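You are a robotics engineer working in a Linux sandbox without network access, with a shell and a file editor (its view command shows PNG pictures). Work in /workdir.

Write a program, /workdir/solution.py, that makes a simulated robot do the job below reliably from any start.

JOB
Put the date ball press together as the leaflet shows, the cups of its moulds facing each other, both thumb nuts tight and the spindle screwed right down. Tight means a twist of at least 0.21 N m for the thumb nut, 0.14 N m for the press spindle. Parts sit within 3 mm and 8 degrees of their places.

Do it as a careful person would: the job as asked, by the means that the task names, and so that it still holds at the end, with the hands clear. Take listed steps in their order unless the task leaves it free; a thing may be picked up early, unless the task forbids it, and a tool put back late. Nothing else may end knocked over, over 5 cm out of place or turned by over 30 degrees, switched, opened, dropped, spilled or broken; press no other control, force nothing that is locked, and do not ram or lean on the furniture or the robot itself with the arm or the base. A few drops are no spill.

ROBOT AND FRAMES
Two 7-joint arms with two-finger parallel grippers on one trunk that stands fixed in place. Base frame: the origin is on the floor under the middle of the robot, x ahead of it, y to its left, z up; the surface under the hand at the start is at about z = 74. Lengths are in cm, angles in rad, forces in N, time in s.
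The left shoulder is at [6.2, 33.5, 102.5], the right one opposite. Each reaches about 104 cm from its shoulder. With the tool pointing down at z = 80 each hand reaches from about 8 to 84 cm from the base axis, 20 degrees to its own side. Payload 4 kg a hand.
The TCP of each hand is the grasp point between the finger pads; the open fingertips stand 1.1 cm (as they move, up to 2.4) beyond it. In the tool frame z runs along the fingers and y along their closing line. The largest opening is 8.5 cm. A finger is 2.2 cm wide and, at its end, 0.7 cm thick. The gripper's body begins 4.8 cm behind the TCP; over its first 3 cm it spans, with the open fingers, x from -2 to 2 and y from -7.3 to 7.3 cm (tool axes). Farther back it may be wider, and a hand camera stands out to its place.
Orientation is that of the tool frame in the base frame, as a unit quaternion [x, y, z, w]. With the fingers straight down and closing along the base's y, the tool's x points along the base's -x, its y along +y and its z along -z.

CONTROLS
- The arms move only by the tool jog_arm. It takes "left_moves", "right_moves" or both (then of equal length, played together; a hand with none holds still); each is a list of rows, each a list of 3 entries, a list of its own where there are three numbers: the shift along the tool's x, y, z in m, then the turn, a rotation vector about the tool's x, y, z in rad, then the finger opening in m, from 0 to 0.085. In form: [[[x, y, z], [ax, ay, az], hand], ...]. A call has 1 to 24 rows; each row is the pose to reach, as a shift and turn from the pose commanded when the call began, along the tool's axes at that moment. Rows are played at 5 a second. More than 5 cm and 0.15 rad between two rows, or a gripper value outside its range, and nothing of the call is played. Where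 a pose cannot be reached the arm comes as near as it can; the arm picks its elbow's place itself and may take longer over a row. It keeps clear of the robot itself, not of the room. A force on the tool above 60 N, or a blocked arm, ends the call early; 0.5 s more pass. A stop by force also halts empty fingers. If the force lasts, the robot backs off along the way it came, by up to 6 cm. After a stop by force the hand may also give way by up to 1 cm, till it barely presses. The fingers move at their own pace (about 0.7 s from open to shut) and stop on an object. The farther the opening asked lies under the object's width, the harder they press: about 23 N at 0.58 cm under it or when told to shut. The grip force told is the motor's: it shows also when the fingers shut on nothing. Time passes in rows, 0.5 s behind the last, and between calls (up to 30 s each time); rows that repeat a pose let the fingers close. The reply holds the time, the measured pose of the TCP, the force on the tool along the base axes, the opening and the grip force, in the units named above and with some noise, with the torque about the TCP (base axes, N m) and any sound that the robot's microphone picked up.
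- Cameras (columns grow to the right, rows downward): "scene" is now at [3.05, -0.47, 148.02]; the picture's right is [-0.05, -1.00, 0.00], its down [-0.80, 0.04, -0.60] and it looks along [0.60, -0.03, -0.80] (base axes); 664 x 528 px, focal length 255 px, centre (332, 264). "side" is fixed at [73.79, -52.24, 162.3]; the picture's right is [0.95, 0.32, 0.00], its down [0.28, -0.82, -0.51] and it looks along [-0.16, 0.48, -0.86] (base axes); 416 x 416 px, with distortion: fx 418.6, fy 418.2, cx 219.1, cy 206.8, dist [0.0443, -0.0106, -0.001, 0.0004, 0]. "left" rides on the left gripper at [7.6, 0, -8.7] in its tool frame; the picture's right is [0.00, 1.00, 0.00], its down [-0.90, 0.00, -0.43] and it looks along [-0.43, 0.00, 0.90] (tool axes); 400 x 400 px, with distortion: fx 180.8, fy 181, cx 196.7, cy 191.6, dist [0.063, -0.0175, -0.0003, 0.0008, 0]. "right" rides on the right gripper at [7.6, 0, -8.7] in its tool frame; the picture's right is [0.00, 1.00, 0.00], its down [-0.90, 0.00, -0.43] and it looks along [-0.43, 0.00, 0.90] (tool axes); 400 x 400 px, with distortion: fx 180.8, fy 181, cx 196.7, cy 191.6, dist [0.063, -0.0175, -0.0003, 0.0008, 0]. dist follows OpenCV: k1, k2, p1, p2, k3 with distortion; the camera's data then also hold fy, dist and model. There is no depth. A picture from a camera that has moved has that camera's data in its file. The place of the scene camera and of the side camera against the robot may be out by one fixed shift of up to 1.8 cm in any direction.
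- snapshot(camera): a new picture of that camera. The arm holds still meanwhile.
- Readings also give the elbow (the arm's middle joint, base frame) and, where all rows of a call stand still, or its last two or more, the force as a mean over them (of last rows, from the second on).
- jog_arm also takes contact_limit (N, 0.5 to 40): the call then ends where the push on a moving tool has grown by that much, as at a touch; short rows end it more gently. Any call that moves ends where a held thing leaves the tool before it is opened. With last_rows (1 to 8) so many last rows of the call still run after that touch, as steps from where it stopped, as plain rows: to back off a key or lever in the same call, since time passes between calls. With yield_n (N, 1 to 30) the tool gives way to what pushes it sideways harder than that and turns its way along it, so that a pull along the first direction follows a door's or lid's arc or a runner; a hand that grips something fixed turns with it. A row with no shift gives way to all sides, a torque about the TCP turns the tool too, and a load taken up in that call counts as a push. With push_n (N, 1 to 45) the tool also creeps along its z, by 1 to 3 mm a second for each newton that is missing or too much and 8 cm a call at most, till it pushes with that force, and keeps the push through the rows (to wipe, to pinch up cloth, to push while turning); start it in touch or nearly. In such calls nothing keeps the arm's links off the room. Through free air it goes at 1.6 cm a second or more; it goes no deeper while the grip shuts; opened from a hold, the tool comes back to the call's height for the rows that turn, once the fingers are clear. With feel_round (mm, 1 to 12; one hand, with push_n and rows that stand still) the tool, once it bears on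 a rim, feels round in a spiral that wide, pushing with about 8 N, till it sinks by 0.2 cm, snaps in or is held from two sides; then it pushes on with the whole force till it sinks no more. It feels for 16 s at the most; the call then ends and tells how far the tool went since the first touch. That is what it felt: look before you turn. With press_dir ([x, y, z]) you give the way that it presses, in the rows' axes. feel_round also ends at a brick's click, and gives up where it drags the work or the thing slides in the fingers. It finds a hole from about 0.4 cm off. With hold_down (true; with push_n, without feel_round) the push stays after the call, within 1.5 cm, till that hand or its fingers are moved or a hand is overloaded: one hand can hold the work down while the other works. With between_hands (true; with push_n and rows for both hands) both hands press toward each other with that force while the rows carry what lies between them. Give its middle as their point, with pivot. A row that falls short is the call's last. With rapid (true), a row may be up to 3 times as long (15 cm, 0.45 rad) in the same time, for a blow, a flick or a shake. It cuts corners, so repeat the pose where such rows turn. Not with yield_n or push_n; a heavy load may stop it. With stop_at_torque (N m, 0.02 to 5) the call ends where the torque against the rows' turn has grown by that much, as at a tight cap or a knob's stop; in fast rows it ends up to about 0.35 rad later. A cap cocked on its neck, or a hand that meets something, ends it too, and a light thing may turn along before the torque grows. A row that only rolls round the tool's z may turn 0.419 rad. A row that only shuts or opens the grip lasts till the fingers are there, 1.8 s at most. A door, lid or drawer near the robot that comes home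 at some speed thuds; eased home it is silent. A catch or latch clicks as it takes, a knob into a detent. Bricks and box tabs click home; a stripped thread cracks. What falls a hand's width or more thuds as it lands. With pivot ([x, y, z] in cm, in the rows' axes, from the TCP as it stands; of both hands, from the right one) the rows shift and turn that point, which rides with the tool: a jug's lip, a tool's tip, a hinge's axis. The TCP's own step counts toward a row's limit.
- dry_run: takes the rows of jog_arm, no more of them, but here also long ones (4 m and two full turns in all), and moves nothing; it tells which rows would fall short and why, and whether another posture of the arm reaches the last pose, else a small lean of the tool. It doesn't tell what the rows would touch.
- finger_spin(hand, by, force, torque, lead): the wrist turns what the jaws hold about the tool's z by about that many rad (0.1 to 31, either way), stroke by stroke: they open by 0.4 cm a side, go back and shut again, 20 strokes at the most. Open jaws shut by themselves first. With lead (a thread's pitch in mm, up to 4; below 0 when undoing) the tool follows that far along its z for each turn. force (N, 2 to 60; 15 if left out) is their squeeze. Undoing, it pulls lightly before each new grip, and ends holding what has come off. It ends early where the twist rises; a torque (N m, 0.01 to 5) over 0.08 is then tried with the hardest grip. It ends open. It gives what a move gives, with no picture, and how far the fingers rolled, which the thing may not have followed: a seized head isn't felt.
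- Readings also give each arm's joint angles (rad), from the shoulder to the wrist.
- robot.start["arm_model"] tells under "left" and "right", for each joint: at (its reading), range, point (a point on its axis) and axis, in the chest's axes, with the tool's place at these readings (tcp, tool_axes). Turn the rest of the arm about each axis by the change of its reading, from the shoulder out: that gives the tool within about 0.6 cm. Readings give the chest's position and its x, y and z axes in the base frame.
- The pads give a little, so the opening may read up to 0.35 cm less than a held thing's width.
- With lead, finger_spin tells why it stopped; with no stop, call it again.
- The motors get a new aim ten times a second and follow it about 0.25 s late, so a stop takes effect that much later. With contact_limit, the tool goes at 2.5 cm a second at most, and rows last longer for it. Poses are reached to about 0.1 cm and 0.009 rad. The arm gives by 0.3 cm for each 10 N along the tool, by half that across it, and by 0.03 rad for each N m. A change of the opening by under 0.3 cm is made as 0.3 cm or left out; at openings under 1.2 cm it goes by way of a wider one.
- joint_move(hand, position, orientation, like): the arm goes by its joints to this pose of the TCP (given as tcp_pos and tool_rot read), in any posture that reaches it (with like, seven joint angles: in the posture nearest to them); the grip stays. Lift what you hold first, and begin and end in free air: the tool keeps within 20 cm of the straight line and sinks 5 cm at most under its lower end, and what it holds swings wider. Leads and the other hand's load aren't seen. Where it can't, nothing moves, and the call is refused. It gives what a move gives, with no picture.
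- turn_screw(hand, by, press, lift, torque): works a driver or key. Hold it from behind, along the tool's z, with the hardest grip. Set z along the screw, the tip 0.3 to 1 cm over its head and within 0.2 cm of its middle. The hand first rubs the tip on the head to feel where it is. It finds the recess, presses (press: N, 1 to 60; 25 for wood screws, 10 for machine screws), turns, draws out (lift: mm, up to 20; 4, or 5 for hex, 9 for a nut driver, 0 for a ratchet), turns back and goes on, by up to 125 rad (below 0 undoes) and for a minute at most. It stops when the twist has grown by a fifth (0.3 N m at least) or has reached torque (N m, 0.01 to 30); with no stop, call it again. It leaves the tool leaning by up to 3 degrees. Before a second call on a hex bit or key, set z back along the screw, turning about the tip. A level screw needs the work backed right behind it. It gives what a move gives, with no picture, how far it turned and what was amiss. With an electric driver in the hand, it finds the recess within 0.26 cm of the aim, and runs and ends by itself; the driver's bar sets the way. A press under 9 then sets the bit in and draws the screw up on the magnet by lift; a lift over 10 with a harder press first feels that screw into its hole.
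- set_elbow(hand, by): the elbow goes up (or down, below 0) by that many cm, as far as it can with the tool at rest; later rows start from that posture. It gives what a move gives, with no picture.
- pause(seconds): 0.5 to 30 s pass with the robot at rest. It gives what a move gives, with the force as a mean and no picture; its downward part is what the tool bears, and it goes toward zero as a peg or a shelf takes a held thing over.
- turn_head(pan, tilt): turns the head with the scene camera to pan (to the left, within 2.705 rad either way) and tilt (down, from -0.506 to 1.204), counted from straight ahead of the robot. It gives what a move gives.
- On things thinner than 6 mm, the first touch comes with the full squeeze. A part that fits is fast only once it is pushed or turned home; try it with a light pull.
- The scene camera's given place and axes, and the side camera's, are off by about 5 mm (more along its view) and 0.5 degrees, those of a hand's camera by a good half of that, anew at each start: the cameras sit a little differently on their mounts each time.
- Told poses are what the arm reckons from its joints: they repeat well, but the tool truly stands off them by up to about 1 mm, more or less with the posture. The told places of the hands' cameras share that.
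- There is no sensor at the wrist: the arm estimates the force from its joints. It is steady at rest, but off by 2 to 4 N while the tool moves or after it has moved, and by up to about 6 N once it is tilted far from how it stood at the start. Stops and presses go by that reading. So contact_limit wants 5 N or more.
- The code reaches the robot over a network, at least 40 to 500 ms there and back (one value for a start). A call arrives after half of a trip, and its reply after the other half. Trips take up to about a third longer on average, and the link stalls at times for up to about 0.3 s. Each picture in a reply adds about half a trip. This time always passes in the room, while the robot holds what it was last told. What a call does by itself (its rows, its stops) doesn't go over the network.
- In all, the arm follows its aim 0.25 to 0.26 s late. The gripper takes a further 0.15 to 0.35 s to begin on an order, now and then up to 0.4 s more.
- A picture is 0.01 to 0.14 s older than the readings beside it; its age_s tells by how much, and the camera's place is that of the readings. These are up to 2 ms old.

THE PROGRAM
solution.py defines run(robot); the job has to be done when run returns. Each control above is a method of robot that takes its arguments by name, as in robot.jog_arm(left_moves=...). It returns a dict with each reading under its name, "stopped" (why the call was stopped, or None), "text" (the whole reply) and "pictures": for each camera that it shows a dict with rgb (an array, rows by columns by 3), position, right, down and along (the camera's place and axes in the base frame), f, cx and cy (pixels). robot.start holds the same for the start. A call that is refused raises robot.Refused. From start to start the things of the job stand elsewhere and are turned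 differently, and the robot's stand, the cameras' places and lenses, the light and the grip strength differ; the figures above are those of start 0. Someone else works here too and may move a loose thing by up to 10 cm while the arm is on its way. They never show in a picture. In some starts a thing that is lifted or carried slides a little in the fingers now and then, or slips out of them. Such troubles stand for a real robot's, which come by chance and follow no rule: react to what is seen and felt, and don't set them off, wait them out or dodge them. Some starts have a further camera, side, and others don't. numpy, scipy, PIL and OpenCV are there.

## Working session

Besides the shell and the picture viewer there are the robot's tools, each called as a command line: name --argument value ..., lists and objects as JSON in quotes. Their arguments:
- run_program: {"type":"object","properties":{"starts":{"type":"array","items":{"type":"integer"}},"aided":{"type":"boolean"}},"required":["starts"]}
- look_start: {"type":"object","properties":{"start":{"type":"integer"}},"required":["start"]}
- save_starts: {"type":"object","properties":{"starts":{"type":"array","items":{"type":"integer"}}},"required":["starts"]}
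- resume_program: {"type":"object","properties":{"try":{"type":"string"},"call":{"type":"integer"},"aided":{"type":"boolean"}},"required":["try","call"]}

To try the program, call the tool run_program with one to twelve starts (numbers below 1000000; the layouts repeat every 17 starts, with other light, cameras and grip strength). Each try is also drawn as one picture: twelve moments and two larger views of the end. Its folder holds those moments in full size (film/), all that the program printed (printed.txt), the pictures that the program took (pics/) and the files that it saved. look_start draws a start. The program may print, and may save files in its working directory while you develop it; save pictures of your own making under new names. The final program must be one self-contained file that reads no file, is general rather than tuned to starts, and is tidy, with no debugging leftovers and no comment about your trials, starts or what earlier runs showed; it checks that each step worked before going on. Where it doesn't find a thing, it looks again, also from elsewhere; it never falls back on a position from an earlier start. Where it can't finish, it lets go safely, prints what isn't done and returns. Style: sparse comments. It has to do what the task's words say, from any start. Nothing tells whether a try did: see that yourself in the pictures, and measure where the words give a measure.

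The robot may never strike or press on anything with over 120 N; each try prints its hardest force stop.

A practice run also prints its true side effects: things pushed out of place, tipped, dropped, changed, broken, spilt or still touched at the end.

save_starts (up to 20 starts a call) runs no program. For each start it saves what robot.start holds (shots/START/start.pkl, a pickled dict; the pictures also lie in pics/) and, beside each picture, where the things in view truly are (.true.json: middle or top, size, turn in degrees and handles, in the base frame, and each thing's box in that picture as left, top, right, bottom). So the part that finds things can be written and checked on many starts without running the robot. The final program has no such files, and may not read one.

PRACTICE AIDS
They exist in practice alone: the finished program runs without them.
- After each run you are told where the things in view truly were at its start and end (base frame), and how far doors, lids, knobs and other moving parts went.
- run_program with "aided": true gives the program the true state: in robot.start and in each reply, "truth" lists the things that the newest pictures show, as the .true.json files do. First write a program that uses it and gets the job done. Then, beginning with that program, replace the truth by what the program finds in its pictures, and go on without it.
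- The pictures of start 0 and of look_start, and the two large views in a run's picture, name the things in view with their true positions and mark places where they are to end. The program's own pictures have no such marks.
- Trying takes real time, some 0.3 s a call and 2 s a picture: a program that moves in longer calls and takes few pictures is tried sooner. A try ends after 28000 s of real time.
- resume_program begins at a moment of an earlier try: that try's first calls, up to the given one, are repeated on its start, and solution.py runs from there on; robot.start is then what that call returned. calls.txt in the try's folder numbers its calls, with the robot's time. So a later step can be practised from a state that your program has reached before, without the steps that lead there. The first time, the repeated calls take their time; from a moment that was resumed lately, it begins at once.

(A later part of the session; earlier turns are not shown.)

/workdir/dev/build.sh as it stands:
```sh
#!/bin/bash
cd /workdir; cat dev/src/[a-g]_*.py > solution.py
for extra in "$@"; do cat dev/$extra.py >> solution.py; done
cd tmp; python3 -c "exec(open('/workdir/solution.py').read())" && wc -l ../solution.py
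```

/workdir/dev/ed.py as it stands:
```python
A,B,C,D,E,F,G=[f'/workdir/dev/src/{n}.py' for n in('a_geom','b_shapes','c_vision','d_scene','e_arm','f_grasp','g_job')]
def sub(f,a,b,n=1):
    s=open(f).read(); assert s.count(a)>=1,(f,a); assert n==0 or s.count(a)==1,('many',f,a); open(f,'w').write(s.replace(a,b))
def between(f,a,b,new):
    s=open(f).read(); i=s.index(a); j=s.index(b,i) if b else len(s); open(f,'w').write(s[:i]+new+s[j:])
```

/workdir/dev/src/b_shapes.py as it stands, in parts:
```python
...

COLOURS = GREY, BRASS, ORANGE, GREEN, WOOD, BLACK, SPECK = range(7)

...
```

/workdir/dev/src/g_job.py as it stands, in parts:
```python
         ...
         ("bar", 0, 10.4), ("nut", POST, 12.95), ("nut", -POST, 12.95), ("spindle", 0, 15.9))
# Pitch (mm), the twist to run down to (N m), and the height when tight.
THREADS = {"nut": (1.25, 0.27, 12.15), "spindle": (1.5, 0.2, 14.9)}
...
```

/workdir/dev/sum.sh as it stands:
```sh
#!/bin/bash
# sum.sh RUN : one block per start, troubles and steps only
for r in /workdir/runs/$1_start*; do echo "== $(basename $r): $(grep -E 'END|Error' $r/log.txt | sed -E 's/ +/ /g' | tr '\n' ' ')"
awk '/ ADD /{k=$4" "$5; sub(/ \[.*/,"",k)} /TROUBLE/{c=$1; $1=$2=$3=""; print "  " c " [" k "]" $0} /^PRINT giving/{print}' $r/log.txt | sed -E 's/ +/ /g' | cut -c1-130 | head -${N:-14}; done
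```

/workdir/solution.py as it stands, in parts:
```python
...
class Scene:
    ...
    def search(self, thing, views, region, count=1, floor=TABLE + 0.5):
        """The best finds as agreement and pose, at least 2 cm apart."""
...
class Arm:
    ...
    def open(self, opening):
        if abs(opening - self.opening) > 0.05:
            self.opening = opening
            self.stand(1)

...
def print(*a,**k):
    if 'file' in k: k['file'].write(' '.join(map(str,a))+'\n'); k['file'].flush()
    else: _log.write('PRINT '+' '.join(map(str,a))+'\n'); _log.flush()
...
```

run_program --starts '[35,49,78,52,92,67,84,56,41,44,87,70]' --aided true

```text
start 35: the program ran to its end; ended at 2001 s after 626 calls; force stops 0; side effects: none; picture: runs/034_start35/film.png
truly, at the start (base frame, cm): press base middle [67.8, 4.9, 80.1], turned -177.0 degrees; lower mould middle [47.9, 33.8, 75.9], turned 180.0 degrees; upper mould middle [63.3, 33.4, 76.2], turned 79.0 degrees; bridge bar middle [76.7, 36.2, 75.9], turned -126.0 degrees; coil spring middle [73.5, -24.5, 76.2], turned 29.0 degrees; coil spring middle [78.7, -19.9, 74.9], turned 88.0 degrees; thumb nut middle [67.3, -14.5, 75.7], turned 63.0 degrees; thumb nut middle [62.7, -19.4, 75.7], turned -114.0 degrees; press spindle middle [54.0, -15.1, 77.5], turned 140.0 degrees; mould board middle [62.5, 31.5, 74.5], turned -93.0 degrees; peg board middle [63.9, -17.9, 75.6], turned -92.0 degrees
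truly, at the end (base frame, cm): press base middle [48.5, 3.0, 80.1], turned -173.0 degrees; lower mould middle [48.5, 2.9, 76.9], turned -173.0 degrees; upper mould middle [48.5, 3.0, 81.6], turned 6.0 degrees; bridge bar middle [48.5, 2.9, 84.9], turned -173.0 degrees; coil spring middle [56.2, 3.9, 79.2], turned 36.0 degrees; coil spring middle [40.8, 2.0, 79.2], turned 100.0 degrees; thumb nut middle [40.7, 2.0, 85.9], turned 25.0 degrees; thumb nut middle [56.2, 3.9, 85.9], turned -132.0 degrees; press spindle middle [48.5, 2.9, 86.3], turned 169.0 degrees; mould board middle [62.5, 31.5, 74.5], turned -93.0 degrees

start 49: the program ran to its end; ended at 1467 s after 421 calls; force stops 0; side effects: none; picture: runs/034_start49/film.png
truly, at the start (base frame, cm): press base middle [63.9, 6.1, 80.1], turned 176.0 degrees; lower mould middle [46.0, 31.3, 76.0], turned 151.0 degrees; upper mould middle [59.7, 29.8, 76.2], turned -99.0 degrees; bridge bar middle [67.8, 28.4, 76.1], turned -99.0 degrees; coil spring middle [69.8, -22.8, 76.2], turned -77.0 degrees; coil spring middle [75.0, -19.1, 74.9], turned -91.0 degrees; thumb nut middle [63.4, -20.1, 75.7], turned -84.0 degrees; thumb nut middle [61.6, -33.0, 74.9], turned 37.0 degrees; press spindle middle [51.9, -22.6, 78.3], turned 85.0 degrees; mould board middle [59.4, 29.8, 74.5], turned -99.0 degrees; peg board middle [59.4, -23.2, 75.6], turned -95.0 degrees
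truly, at the end (base frame, cm): press base middle [48.2, 2.9, 80.1], turned -162.0 degrees; lower mould middle [48.2, 2.9, 76.9], turned -162.0 degrees; upper mould middle [48.2, 2.9, 81.6], turned -162.0 degrees; bridge bar middle [48.2, 2.8, 84.9], turned -162.0 degrees; coil spring middle [55.6, 5.3, 79.2], turned -78.0 degrees; coil spring middle [40.9, 0.4, 79.2], turned -96.0 degrees; thumb nut middle [40.8, 0.4, 85.9], turned -97.0 degrees; thumb nut middle [55.6, 5.3, 85.9], turned 39.0 degrees; press spindle middle [48.2, 2.8, 86.3], turned 90.0 degrees; mould board middle [59.4, 29.8, 74.5], turned -99.0 degrees; peg board middle [59.4, -23.2, 75.6], turned -95.0 degrees

start 78: the program ran to its end; ended at 1634 s after 479 calls; force stops 0; side effects: none; picture: runs/034_start78/film.png
truly, at the start (base frame, cm): press base middle [62.5, -0.5, 80.1], turned -99.0 degrees; lower mould middle [42.9, 28.1, 75.8], turned -17.0 degrees; upper mould middle [60.5, 29.0, 76.2], turned -94.0 degrees; bridge bar middle [74.2, 20.0, 75.5], turned 80.0 degrees; coil spring middle [44.5, -24.2, 74.9], turned -89.0 degrees; coil spring middle [66.9, -24.7, 76.2], turned 84.0 degrees; thumb nut middle [62.4, -19.4, 75.7], turned 5.0 degrees; thumb nut middle [61.3, -33.8, 74.9], turned 76.0 degrees; press spindle middle [59.3, -23.6, 77.5], turned 40.0 degrees; peg board middle [59.6, -24.2, 75.6], turned -89.0 degrees; mould board middle [60.2, 29.0, 74.5], turned -94.0 degrees
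truly, at the end (base frame, cm): press base middle [48.1, 2.0, 80.1], turned -167.0 degrees; lower mould middle [48.0, 1.9, 76.9], turned 13.0 degrees; upper mould middle [48.1, 2.0, 81.6], turned -167.0 degrees; bridge bar middle [48.1, 1.9, 84.9], turned 13.0 degrees; coil spring middle [55.6, 3.7, 79.2], turned 165.0 degrees; coil spring middle [40.5, 0.1, 79.2], turned 93.0 degrees; thumb nut middle [40.5, 0.2, 85.9], turned -1.0 degrees; thumb nut middle [55.7, 3.7, 85.9], turned 95.0 degrees; press spindle middle [48.1, 1.9, 86.3], turned -33.0 degrees; mould board middle [60.2, 29.0, 74.5], turned -94.0 degrees; peg board middle [59.6, -24.2, 75.6], turned -89.0 degrees

start 52: the program ran to its end; ended at 1543 s after 456 calls; force stops 0; side effects: none; picture: runs/034_start52/film.png
truly, at the start (base frame, cm): press base middle [67.8, 4.9, 80.1], turned -177.0 degrees; lower mould middle [47.9, 33.8, 75.9], turned 180.0 degrees; upper mould middle [63.3, 33.4, 76.2], turned 79.0 degrees; bridge bar middle [76.7, 36.2, 75.9], turned -126.0 degrees; coil spring middle [73.5, -24.5, 76.2], turned 29.0 degrees; coil spring middle [78.7, -19.9, 74.9], turned 88.0 degrees; thumb nut middle [67.3, -14.5, 75.7], turned 63.0 degrees; thumb nut middle [62.7, -19.4, 75.7], turned -114.0 degrees; press spindle middle [54.0, -15.1, 77.5], turned 140.0 degrees; peg board middle [63.9, -17.9, 75.6], turned -92.0 degrees; mould board middle [62.5, 31.5, 74.5], turned -93.0 degrees
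truly, at the end (base frame, cm): press base middle [48.5, 3.1, 80.1], turned -174.0 degrees; lower mould middle [48.6, 3.1, 76.9], turned -174.0 degrees; upper mould middle [48.6, 3.1, 81.6], turned 6.0 degrees; bridge bar middle [48.6, 3.1, 84.9], turned -175.0 degrees; coil spring middle [56.3, 3.9, 79.2], turned 37.0 degrees; coil spring middle [40.7, 2.3, 79.2], turned 56.0 degrees; thumb nut middle [40.7, 2.4, 85.9], turned 42.0 degrees; thumb nut middle [56.3, 3.9, 85.9], turned -127.0 degrees; press spindle middle [48.6, 3.1, 86.3], turned -169.0 degrees; mould board middle [62.5, 31.5, 74.5], turned -93.0 degrees

start 92: the program ran to its end; ended at 1454 s after 430 calls; force stops 0; side effects: none; picture: runs/034_start92/film.png
truly, at the start (base frame, cm): press base middle [69.4, 9.0, 80.1], turned -176.0 degrees; lower mould middle [49.2, 30.2, 75.9], turned 166.0 degrees; upper mould middle [63.9, 29.4, 76.2], turned -88.0 degrees; bridge bar middle [70.9, 36.0, 76.1], turned -78.0 degrees; coil spring middle [74.7, -26.5, 75.2], turned -168.0 degrees; coil spring middle [70.3, -18.1, 76.2], turned -142.0 degrees; thumb nut middle [65.5, -13.3, 75.7], turned 95.0 degrees; thumb nut middle [66.1, -27.2, 74.9], turned -153.0 degrees; press spindle middle [54.6, -20.2, 77.5], turned 60.0 degrees; peg board middle [63.8, -17.8, 75.6], turned -85.0 degrees; mould board middle [63.6, 29.4, 74.5], turned -88.0 degrees
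truly, at the end (base frame, cm): press base middle [47.9, 2.9, 80.1], turned -159.0 degrees; lower mould middle [47.9, 2.9, 76.9], turned -160.0 degrees; upper mould middle [47.9, 2.9, 81.6], turned -159.0 degrees; bridge bar middle [47.9, 2.8, 84.9], turned -159.0 degrees; coil spring middle [40.7, 0.2, 79.2], turned -170.0 degrees; coil spring middle [55.2, 5.7, 79.2], turned -127.0 degrees; thumb nut middle [55.2, 5.7, 85.9], turned 86.0 degrees; thumb nut middle [40.6, 0.1, 85.9], turned -177.0 degrees; press spindle middle [47.9, 2.8, 86.3], turned -33.0 degrees; mould board middle [63.6, 29.4, 74.5], turned -88.0 degrees

start 67: the program ran to its end; ended at 1533 s after 481 calls; force stops 0; side effects: none; picture: runs/034_start67/film.png
truly, at the start (base frame, cm): press base middle [64.7, -4.4, 80.1], turned 72.0 degrees; lower mould middle [50.5, 21.4, 75.9], turned 73.0 degrees; upper mould middle [64.4, 22.2, 76.2], turned -90.0 degrees; bridge bar middle [78.0, 22.7, 75.8], turned -97.0 degrees; coil spring middle [74.5, -40.3, 74.9], turned -177.0 degrees; coil spring middle [76.7, -21.1, 76.2], turned -65.0 degrees; thumb nut middle [66.1, -26.3, 75.7], turned 32.0 degrees; thumb nut middle [68.5, -38.7, 75.3], turned -8.0 degrees; press spindle middle [57.1, -28.3, 78.3], turned 88.0 degrees; mould board middle [64.1, 22.2, 74.5], turned -90.0 degrees; peg board middle [64.6, -28.6, 75.6], turned -92.0 degrees
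truly, at the end (base frame, cm): press base middle [48.6, -3.2, 80.1], turned 3.0 degrees; lower mould middle [48.6, -3.1, 76.9], turned 3.0 degrees; upper mould middle [48.5, -3.1, 81.6], turned -177.0 degrees; bridge bar middle [48.6, -3.2, 84.9], turned -177.0 degrees; coil spring middle [56.4, -2.8, 79.2], turned -134.0 degrees; coil spring middle [40.8, -3.7, 79.2], turned -74.0 degrees; thumb nut middle [56.4, -2.7, 85.9], turned 26.0 degrees; thumb nut middle [40.8, -3.6, 85.9], turned 110.0 degrees; press spindle middle [48.6, -3.2, 86.3], turned 90.0 degrees; peg board middle [64.6, -28.6, 75.6], turned -92.0 degrees; mould board middle [64.1, 22.2, 74.5], turned -90.0 degrees

start 84: the program ran to its end; ended at 1514 s after 468 calls; force stops 0; side effects: none; picture: runs/034_start84/film.png
truly, at the start (base frame, cm): press base middle [64.7, -4.4, 80.1], turned 72.0 degrees; lower mould middle [50.5, 21.4, 75.9], turned 73.0 degrees; upper mould middle [64.4, 22.2, 76.2], turned -90.0 degrees; bridge bar middle [78.0, 22.7, 75.8], turned -97.0 degrees; coil spring middle [74.5, -40.3, 74.9], turned -177.0 degrees; coil spring middle [76.7, -21.1, 76.2], turned -65.0 degrees; thumb nut middle [66.1, -26.4, 75.7], turned 32.0 degrees; thumb nut middle [68.5, -38.7, 75.3], turned -8.0 degrees; press spindle middle [57.1, -28.4, 78.3], turned 88.0 degrees; mould board middle [64.1, 22.2, 74.5], turned -90.0 degrees; peg board middle [64.6, -28.6, 75.6], turned -92.0 degrees
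truly, at the end (base frame, cm): press base middle [48.5, -1.5, 80.1], turned 1.0 degrees; lower mould middle [48.6, -1.6, 76.9], turned 1.0 degrees; upper mould middle [48.5, -1.6, 81.6], turned -179.0 degrees; bridge bar middle [48.5, -1.6, 84.9], turned 1.0 degrees; coil spring middle [56.4, -1.4, 79.2], turned -136.0 degrees; coil spring middle [40.8, -1.7, 79.2], turned -74.0 degrees; thumb nut middle [56.3, -1.4, 85.9], turned 20.0 degrees; thumb nut middle [40.7, -1.7, 85.9], turned 84.0 degrees; press spindle middle [48.5, -1.6, 86.3], turned 90.0 degrees; peg board middle [64.6, -28.6, 75.6], turned -92.0 degrees; mould board middle [64.1, 22.2, 74.5], turned -90.0 degrees

start 56: the program ran to its end; ended at 1486 s after 463 calls; force stops 0; side effects: none; picture: runs/034_start56/film.png
truly, at the start (base frame, cm): press base middle [67.1, 5.4, 80.1], turned 15.0 degrees; lower mould middle [56.2, 34.6, 76.1], turned -107.0 degrees; upper mould middle [64.6, 32.0, 76.2], turned -107.0 degrees; bridge bar middle [76.3, 37.1, 76.1], turned 100.0 degrees; coil spring middle [60.1, -7.4, 76.2], turned 155.0 degrees; coil spring middle [49.2, -15.8, 74.9], turned 90.0 degrees; thumb nut middle [62.6, -11.8, 75.7], turned 73.0 degrees; thumb nut middle [65.0, -18.5, 75.7], turned 90.0 degrees; press spindle middle [57.0, -14.0, 78.3], turned 90.0 degrees; mould board middle [64.3, 32.1, 74.5], turned -107.0 degrees; peg board middle [64.5, -14.0, 75.6], turned -90.0 degrees
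truly, at the end (base frame, cm): press base middle [47.9, 7.6, 80.1], turned -17.0 degrees; lower mould middle [48.0, 7.5, 76.9], turned 163.0 degrees; upper mould middle [47.9, 7.6, 81.6], turned -17.0 degrees; bridge bar middle [47.9, 7.6, 84.9], turned 163.0 degrees; coil spring middle [55.3, 5.3, 79.2], turned 160.0 degrees; coil spring middle [40.5, 9.9, 79.2], turned 122.0 degrees; thumb nut middle [40.5, 9.9, 85.9], turned 16.0 degrees; thumb nut middle [55.4, 5.2, 85.9], turned 66.0 degrees; press spindle middle [47.9, 7.6, 86.3], turned 93.0 degrees; mould board middle [64.3, 32.1, 74.5], turned -107.0 degrees

start 41: the program ran to its end; ended at 1433 s after 426 calls; force stops 0; side effects: none; picture: runs/034_start41/film.png
truly, at the start (base frame, cm): press base middle [69.4, 9.0, 80.1], turned -176.0 degrees; lower mould middle [49.2, 30.3, 75.9], turned 166.0 degrees; upper mould middle [63.9, 29.5, 76.2], turned -88.0 degrees; bridge bar middle [70.9, 36.1, 76.1], turned -78.0 degrees; coil spring middle [74.7, -26.5, 75.2], turned -168.0 degrees; coil spring middle [70.3, -18.1, 76.2], turned -142.0 degrees; thumb nut middle [65.5, -13.3, 75.7], turned 95.0 degrees; thumb nut middle [66.1, -27.1, 74.9], turned -153.0 degrees; press spindle middle [54.6, -20.2, 77.5], turned 60.0 degrees; mould board middle [63.6, 29.4, 74.5], turned -88.0 degrees; peg board middle [63.8, -17.8, 75.6], turned -85.0 degrees
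truly, at the end (base frame, cm): press base middle [47.4, 2.5, 80.1], turned -162.0 degrees; lower mould middle [47.4, 2.5, 76.9], turned -162.0 degrees; upper mould middle [47.4, 2.5, 81.6], turned -162.0 degrees; bridge bar middle [47.5, 2.5, 84.9], turned -162.0 degrees; coil spring middle [39.9, 0.1, 79.2], turned -150.0 degrees; coil spring middle [54.8, 5.0, 79.2], turned -129.0 degrees; thumb nut middle [54.8, 5.0, 85.9], turned 81.0 degrees; thumb nut middle [40.0, 0.0, 85.9], turned 140.0 degrees; press spindle middle [47.5, 2.5, 86.3], turned 1.0 degrees; mould board middle [63.6, 29.4, 74.5], turned -88.0 degrees

start 44: the program ran to its end; ended at 1556 s after 446 calls; force stops 0; side effects: none; picture: runs/034_start44/film.png
truly, at the start (base frame, cm): press base middle [62.5, -0.5, 80.1], turned -99.0 degrees; lower mould middle [42.9, 28.1, 75.8], turned -17.0 degrees; upper mould middle [60.5, 29.0, 76.2], turned -94.0 degrees; bridge bar middle [74.2, 20.0, 75.5], turned 80.0 degrees; coil spring middle [44.5, -24.2, 74.9], turned -89.0 degrees; coil spring middle [66.9, -24.7, 76.2], turned 84.0 degrees; thumb nut middle [62.4, -19.4, 75.7], turned 5.0 degrees; thumb nut middle [61.3, -33.8, 74.9], turned 76.0 degrees; press spindle middle [59.3, -23.6, 77.5], turned 40.0 degrees; peg board middle [59.6, -24.2, 75.6], turned -89.0 degrees; mould board middle [60.2, 29.0, 74.5], turned -94.0 degrees; leaflet middle [88.7, -1.5, 87.3], turned -92.0 degrees
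truly, at the end (base frame, cm): press base middle [48.0, 2.0, 80.1], turned -166.0 degrees; lower mould middle [48.1, 2.0, 76.9], turned 14.0 degrees; upper mould middle [47.9, 2.0, 81.6], turned -166.0 degrees; bridge bar middle [48.0, 2.0, 84.9], turned 14.0 degrees; coil spring middle [55.6, 3.8, 79.2], turned -150.0 degrees; coil spring middle [40.5, 0.1, 79.2], turned 77.0 degrees; thumb nut middle [40.4, 0.1, 85.9], turned -5.0 degrees; thumb nut middle [55.6, 3.8, 85.9], turned 61.0 degrees; press spindle middle [48.0, 2.0, 86.3], turned -28.0 degrees; mould board middle [60.2, 29.0, 74.5], turned -94.0 degrees; peg board middle [59.6, -24.2, 75.6], turned -89.0 degrees

start 87: the program ran to its end; ended at 1466 s after 435 calls; force stops 0; side effects: none; picture: runs/034_start87/film.png
truly, at the start (base frame, cm): press base middle [68.0, 1.9, 80.1], turned -140.0 degrees; lower mould middle [45.8, 29.4, 75.6], turned -113.0 degrees; upper mould middle [63.7, 28.4, 76.2], turned -89.0 degrees; bridge bar middle [57.8, 26.7, 76.1], turned 96.0 degrees; coil spring middle [72.0, -14.7, 75.2], turned -41.0 degrees; coil spring middle [69.4, -27.4, 76.2], turned 42.0 degrees; thumb nut middle [67.8, -20.1, 75.7], turned 121.0 degrees; thumb nut middle [64.2, -25.6, 75.7], turned -74.0 degrees; press spindle middle [57.7, -23.0, 78.3], turned 85.0 degrees; peg board middle [65.2, -23.7, 75.6], turned -95.0 degrees; mould board middle [63.4, 28.4, 74.5], turned -89.0 degrees
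truly, at the end (base frame, cm): press base middle [48.2, -0.3, 80.1], turned 177.0 degrees; lower mould middle [48.2, -0.2, 76.9], turned 177.0 degrees; upper mould middle [48.2, -0.3, 81.6], turned -3.0 degrees; bridge bar middle [48.2, -0.3, 84.9], turned 177.0 degrees; coil spring middle [56.0, -0.7, 79.2], turned -39.0 degrees; coil spring middle [40.4, 0.1, 79.2], turned 45.0 degrees; thumb nut middle [56.0, -0.7, 85.9], turned 102.0 degrees; thumb nut middle [40.4, 0.1, 85.9], turned -99.0 degrees; press spindle middle [48.2, -0.3, 86.3], turned 42.0 degrees; mould board middle [63.4, 28.4, 74.5], turned -89.0 degrees; peg board middle [65.2, -23.7, 75.6], turned -95.0 degrees

start 70: the program ran to its end; ended at 1535 s after 435 calls; force stops 0; side effects: none; picture: runs/034_start70/film.png
truly, at the start (base frame, cm): press base middle [68.0, 1.9, 80.1], turned -140.0 degrees; lower mould middle [45.8, 29.4, 75.6], turned -113.0 degrees; upper mould middle [63.7, 28.4, 76.2], turned -89.0 degrees; bridge bar middle [57.8, 26.7, 76.1], turned 96.0 degrees; coil spring middle [72.0, -14.7, 75.2], turned -41.0 degrees; coil spring middle [69.4, -27.4, 76.2], turned 42.0 degrees; thumb nut middle [67.8, -20.1, 75.7], turned 121.0 degrees; thumb nut middle [64.2, -25.6, 75.7], turned -74.0 degrees; press spindle middle [57.7, -23.0, 78.3], turned 85.0 degrees; mould board middle [63.4, 28.4, 74.5], turned -89.0 degrees; peg board middle [65.2, -23.7, 75.6], turned -95.0 degrees
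truly, at the end (base frame, cm): press base middle [48.3, 0.3, 80.1], turned 180.0 degrees; lower mould middle [48.2, 0.4, 76.9], turned 180.0 degrees; upper mould middle [48.3, 0.3, 81.6], turned 0.0 degrees; bridge bar middle [48.2, 0.3, 84.9], turned 180.0 degrees; coil spring middle [40.5, 0.3, 79.2], turned -72.0 degrees; coil spring middle [56.1, 0.3, 79.2], turned 52.0 degrees; thumb nut middle [40.5, 0.4, 85.9], turned 109.0 degrees; thumb nut middle [56.1, 0.3, 85.9], turned -94.0 degrees; press spindle middle [48.2, 0.3, 86.3], turned 77.0 degrees; mould board middle [63.4, 28.4, 74.5], turned -89.0 degrees; peg board middle [65.2, -23.7, 75.6], turned -95.0 degrees
```

```bash
cd /workdir; for f in runs/034_start*/log.txt; do echo "$f $(grep -m1 -o 'took gap [0-9.]* force [0-9.]*' $f | awk '{print $5}') :: $(grep finger_spin $f | sed -E 's/.*rolled: ([0-9.]+).\] ?(the twist)?.*/\1\2/; s/the twist/T/' | tr '\n' ' ')"; done; N=9 dev/sum.sh 034
```

```text
runs/034_start35/log.txt 19.8 :: 17.453 15.708 4.8T 0.995 0.995 0.995 4.939T 0.995 0.297T 17.977 12.392 7.662T 0.995 0.995 0.367T 17.628 12.566 6.964T 0.035T 
runs/034_start41/log.txt 23.6 :: 17.453 15.708 4.974T 0.017T 17.977 12.566 8.535T 0.995 0.698T 17.628 12.566 6.964T 0.017T 
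runs/034_start44/log.txt 25.1 :: 17.453 15.708 5.411T 0.017T 17.977 12.566 6.51T 0.035T 17.802 12.392 7.854T 0.035T 
runs/034_start49/log.txt 21.1 :: 17.453 12.392 8.552T 0.995 0.995 0.367T 17.977 12.566 7.645T 0.995 0.995 0.035T 17.628 12.566 6.964T 0.035T 
runs/034_start52/log.txt 21.4 :: 17.453 15.708 4.957T 0.995 0.681T 17.802 15.708 4.957T 0.995 0.995 0.349T 17.628 12.566 8.308T 0.017T 
runs/034_start56/log.txt 23.9 :: 17.628 12.566 8.57T 0.017T 17.453 15.533 4.695T 0.995 0.768T 17.453 12.566 7.4T 0.035T 
runs/034_start67/log.txt 22.8 :: 17.628 15.533 4.503T 0.995 0.995 0.017T 17.977 12.566 7.208T 0.995 0.995 0.035T 17.802 12.566 6.964T 0.035T 
runs/034_start70/log.txt 24.9 :: 17.453 15.708 4.957T 0.995 0.995 0.035T 17.977 12.566 7.208T 0.995 0.768T 17.628 12.566 7.418T 0.035T 
runs/034_start78/log.txt 21.1 :: 14.486 15.533 7.837T 0.995 0.995 0.017T 14.835 12.566 10.804T 0.995 0.768T 14.661 12.566 10.542T 0.035T 
runs/034_start84/log.txt 23.7 :: 17.628 15.533 4.52T 0.995 0.995 0.0T 17.977 12.566 7.662T 0.995 0.995 0.0T 17.802 12.566 6.964T 0.035T 
runs/034_start87/log.txt 23.6 :: 17.977 12.566 7.645T 0.995 0.995 0.367T 17.453 12.566 8.552T 0.995 0.995 0.192T 17.802 12.566 7.854T 0.035T 
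runs/034_start92/log.txt 21.4 :: 17.453 12.392 8.098T 0.995 0.559T 17.977 15.708 4.52T 0.995 0.995 0.349T 17.628 12.566 7.418T 0.035T 
== 034_start35:  626 2000.6 END done 8 cpu 92 real 2499 
 175 [spring] the spring slipped out of the fingers (q0.56)
 221 [upper mould] the upper mould slipped out of the fingers (q0.96)
 238 [upper mould] the upper mould slipped out of the fingers (q0.85)
 363 [nut] the nut is not screwed down (q0.85)
 405 [nut] the nut slipped out of the fingers (q0.73)
 476 [spindle] the spindle slipped out of the fingers (q0.57)
 519 [spindle] the spindle did not go on (q0.45)
 545 [spindle] the spindle did not go on (q0.31)
 568 [spindle] the spindle has to be laid down for a better grasp (q0.59)
== 034_start41:  426 1432.6 END done 8 cpu 73 real 1903 
== 034_start44:  446 1555.4 END done 8 cpu 76 real 1952 
 247 [bar] the bar has to be laid down for a better grasp (q0.29)
== 034_start49:  421 1467.3 END done 8 cpu 68 real 1951 
== 034_start52:  456 1543.0 END done 8 cpu 75 real 2046 
 182 [spring] the fingers closed to 0.0 cm on the spring (q0.52)
== 034_start56:  463 1486.4 END done 8 cpu 74 real 1975 
 146 [spring] the fingers closed to 0.0 cm on the spring (q0.55)
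== 034_start67:  481 1532.8 END done 8 cpu 79 real 1969 
 220 [upper mould] the upper mould slipped out of the fingers (q0.90)
 271 [bar] the bar has to be laid down for a better grasp (q0.29)
== 034_start70:  435 1534.8 END done 8 cpu 72 real 2014 
== 034_start78:  479 1633.4 END done 8 cpu 77 real 2036 
 258 [bar] the bar has to be laid down for a better grasp (q0.74)
 366 [nut] the nut slipped out of the fingers (q0.72)
== 034_start84:  468 1514.2 END done 8 cpu 79 real 1953 
 212 [upper mould] the fingers met something on their way to the upper mould (q0.96)
 261 [bar] the bar has to be laid down for a better grasp (q0.27)
== 034_start87:  435 1465.7 END done 8 cpu 72 real 1999 
== 034_start92:  430 1453.6 END done 8 cpu 71 real 1993 
```

```bash
cd /workdir && dev/build.sh && cp solution.py dev/final_candidate_1.py && python3 - <<'EOF'
import ast,re,collections
s=open('solution.py').read(); t=ast.parse(s)
names=collections.Counter(re.findall(r'[A-Za-z_]\w*',s))
defs=[n.name for n in ast.walk(t) if isinstance(n,(ast.FunctionDef,ast.ClassDef))]
stores=[n.id for n in ast.walk(t) if isinstance(n,ast.Name) and isinstance(n.ctx,ast.Store)]
attrs=[n.attr for n in ast.walk(t) if isinstance(n,ast.Attribute) and isinstance(n.ctx,ast.Store)]
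args=[a.arg for n in ast.walk(t) if isinstance(n,ast.FunctionDef) for a in n.args.args]
print('used once:',sorted({d for d in defs+stores+attrs+args if names[d]==1}))
for f in ast.walk(t):
    if isinstance(f,ast.FunctionDef):
        loads={n.id for n in ast.walk(f) if isinstance(n,ast.Name) and isinstance(n.ctx,ast.Load)}
        un=[a.arg for a in f.args.args if a.arg not in loads and a.arg!='self']+[n.id for n in ast.walk(f) if isinstance(n,ast.Name) and isinstance(n.ctx,ast.Store) and n.id not in loads and n.id!='_']
        if un: print(f.name,un)
print('max line',max(map(len,s.split('\n'))))
print([l for l in s.split('\n') if re.search(r'\bopen\(|truth|pickle|import os|harness',l) and 'arm.open' not in l and '.open(' not in l])
EOF
grep -n "#" solution.py | grep -v -- "-----" ; grep -n "print(" solution.py
```

```text
1778 ../solution.py
used once: ['COLOURS', '__add__', '__matmul__']
scale ['point']
max line 136
['    def open(self, opening):']
127:# A solid is a row: middle (3), axes (9), half sizes (3), and 1 for a cylinder about its z or 0 for a box.
316:# A spring is found by its coils, but checked by its outline.
828:            # Of the two sides, the one that explains more edges is up.
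1188:            # One view shows only the shift across its ray; a part slides the way it has been hanging.
1221:    reaches: tuple  # how far the fingertips may go past the frame's origin, best first
1223:    pitches: tuple = ()  # the least, the best and the greatest pitch of the hand that allow mounting
1314:# In the leaflet's order: each part, with its place along the base and its height when put on.
1317:# Pitch (mm), the twist to run down to (N m), and the height when tight.
1717:            # Weak fingers slip before the higher twists are reached.
1361:                print(f"trying again: {trouble}")
1758:            print(f"the {kind} is in place")
1768:                print(trouble)
1776:        print(f"giving up: {trouble}; not done: {', '.join(kind for kind, _, _ in STEPS[job.done:])}")
```

```bash
cd /workdir && sed -i 's/^COLOURS = GREY, BRASS/GREY, BRASS/' dev/src/b_shapes.py && dev/build.sh && cp solution.py dev/final_candidate_1.py && grep -n "GREY, BRASS, ORANGE" solution.py; ls runs | sed 's/.*start//' | sort -nu | tr '\n' ' '; ls shots 2>/dev/null | sort -n | tr '\n' ' '
```

```text
1778 ../solution.py
176:GREY, BRASS, ORANGE, GREEN, WOOD, BLACK, SPECK = range(7)
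4 21 22 30 34 35 36 37 38 39 40 41 42 43 44 45 46 47 48 49 50 51 52 53 54 55 56 57 58 59 60 61 62 63 64 65 66 67 68 69 70 71 72 73 74 75 76 77 78 79 80 81 82 83 84 85 86 87 88 89 90 91 92 93 94 95 96 97 98 0 1 2 3 4 5 6 7 8 9 10 11 12 13 14 15 16 
```

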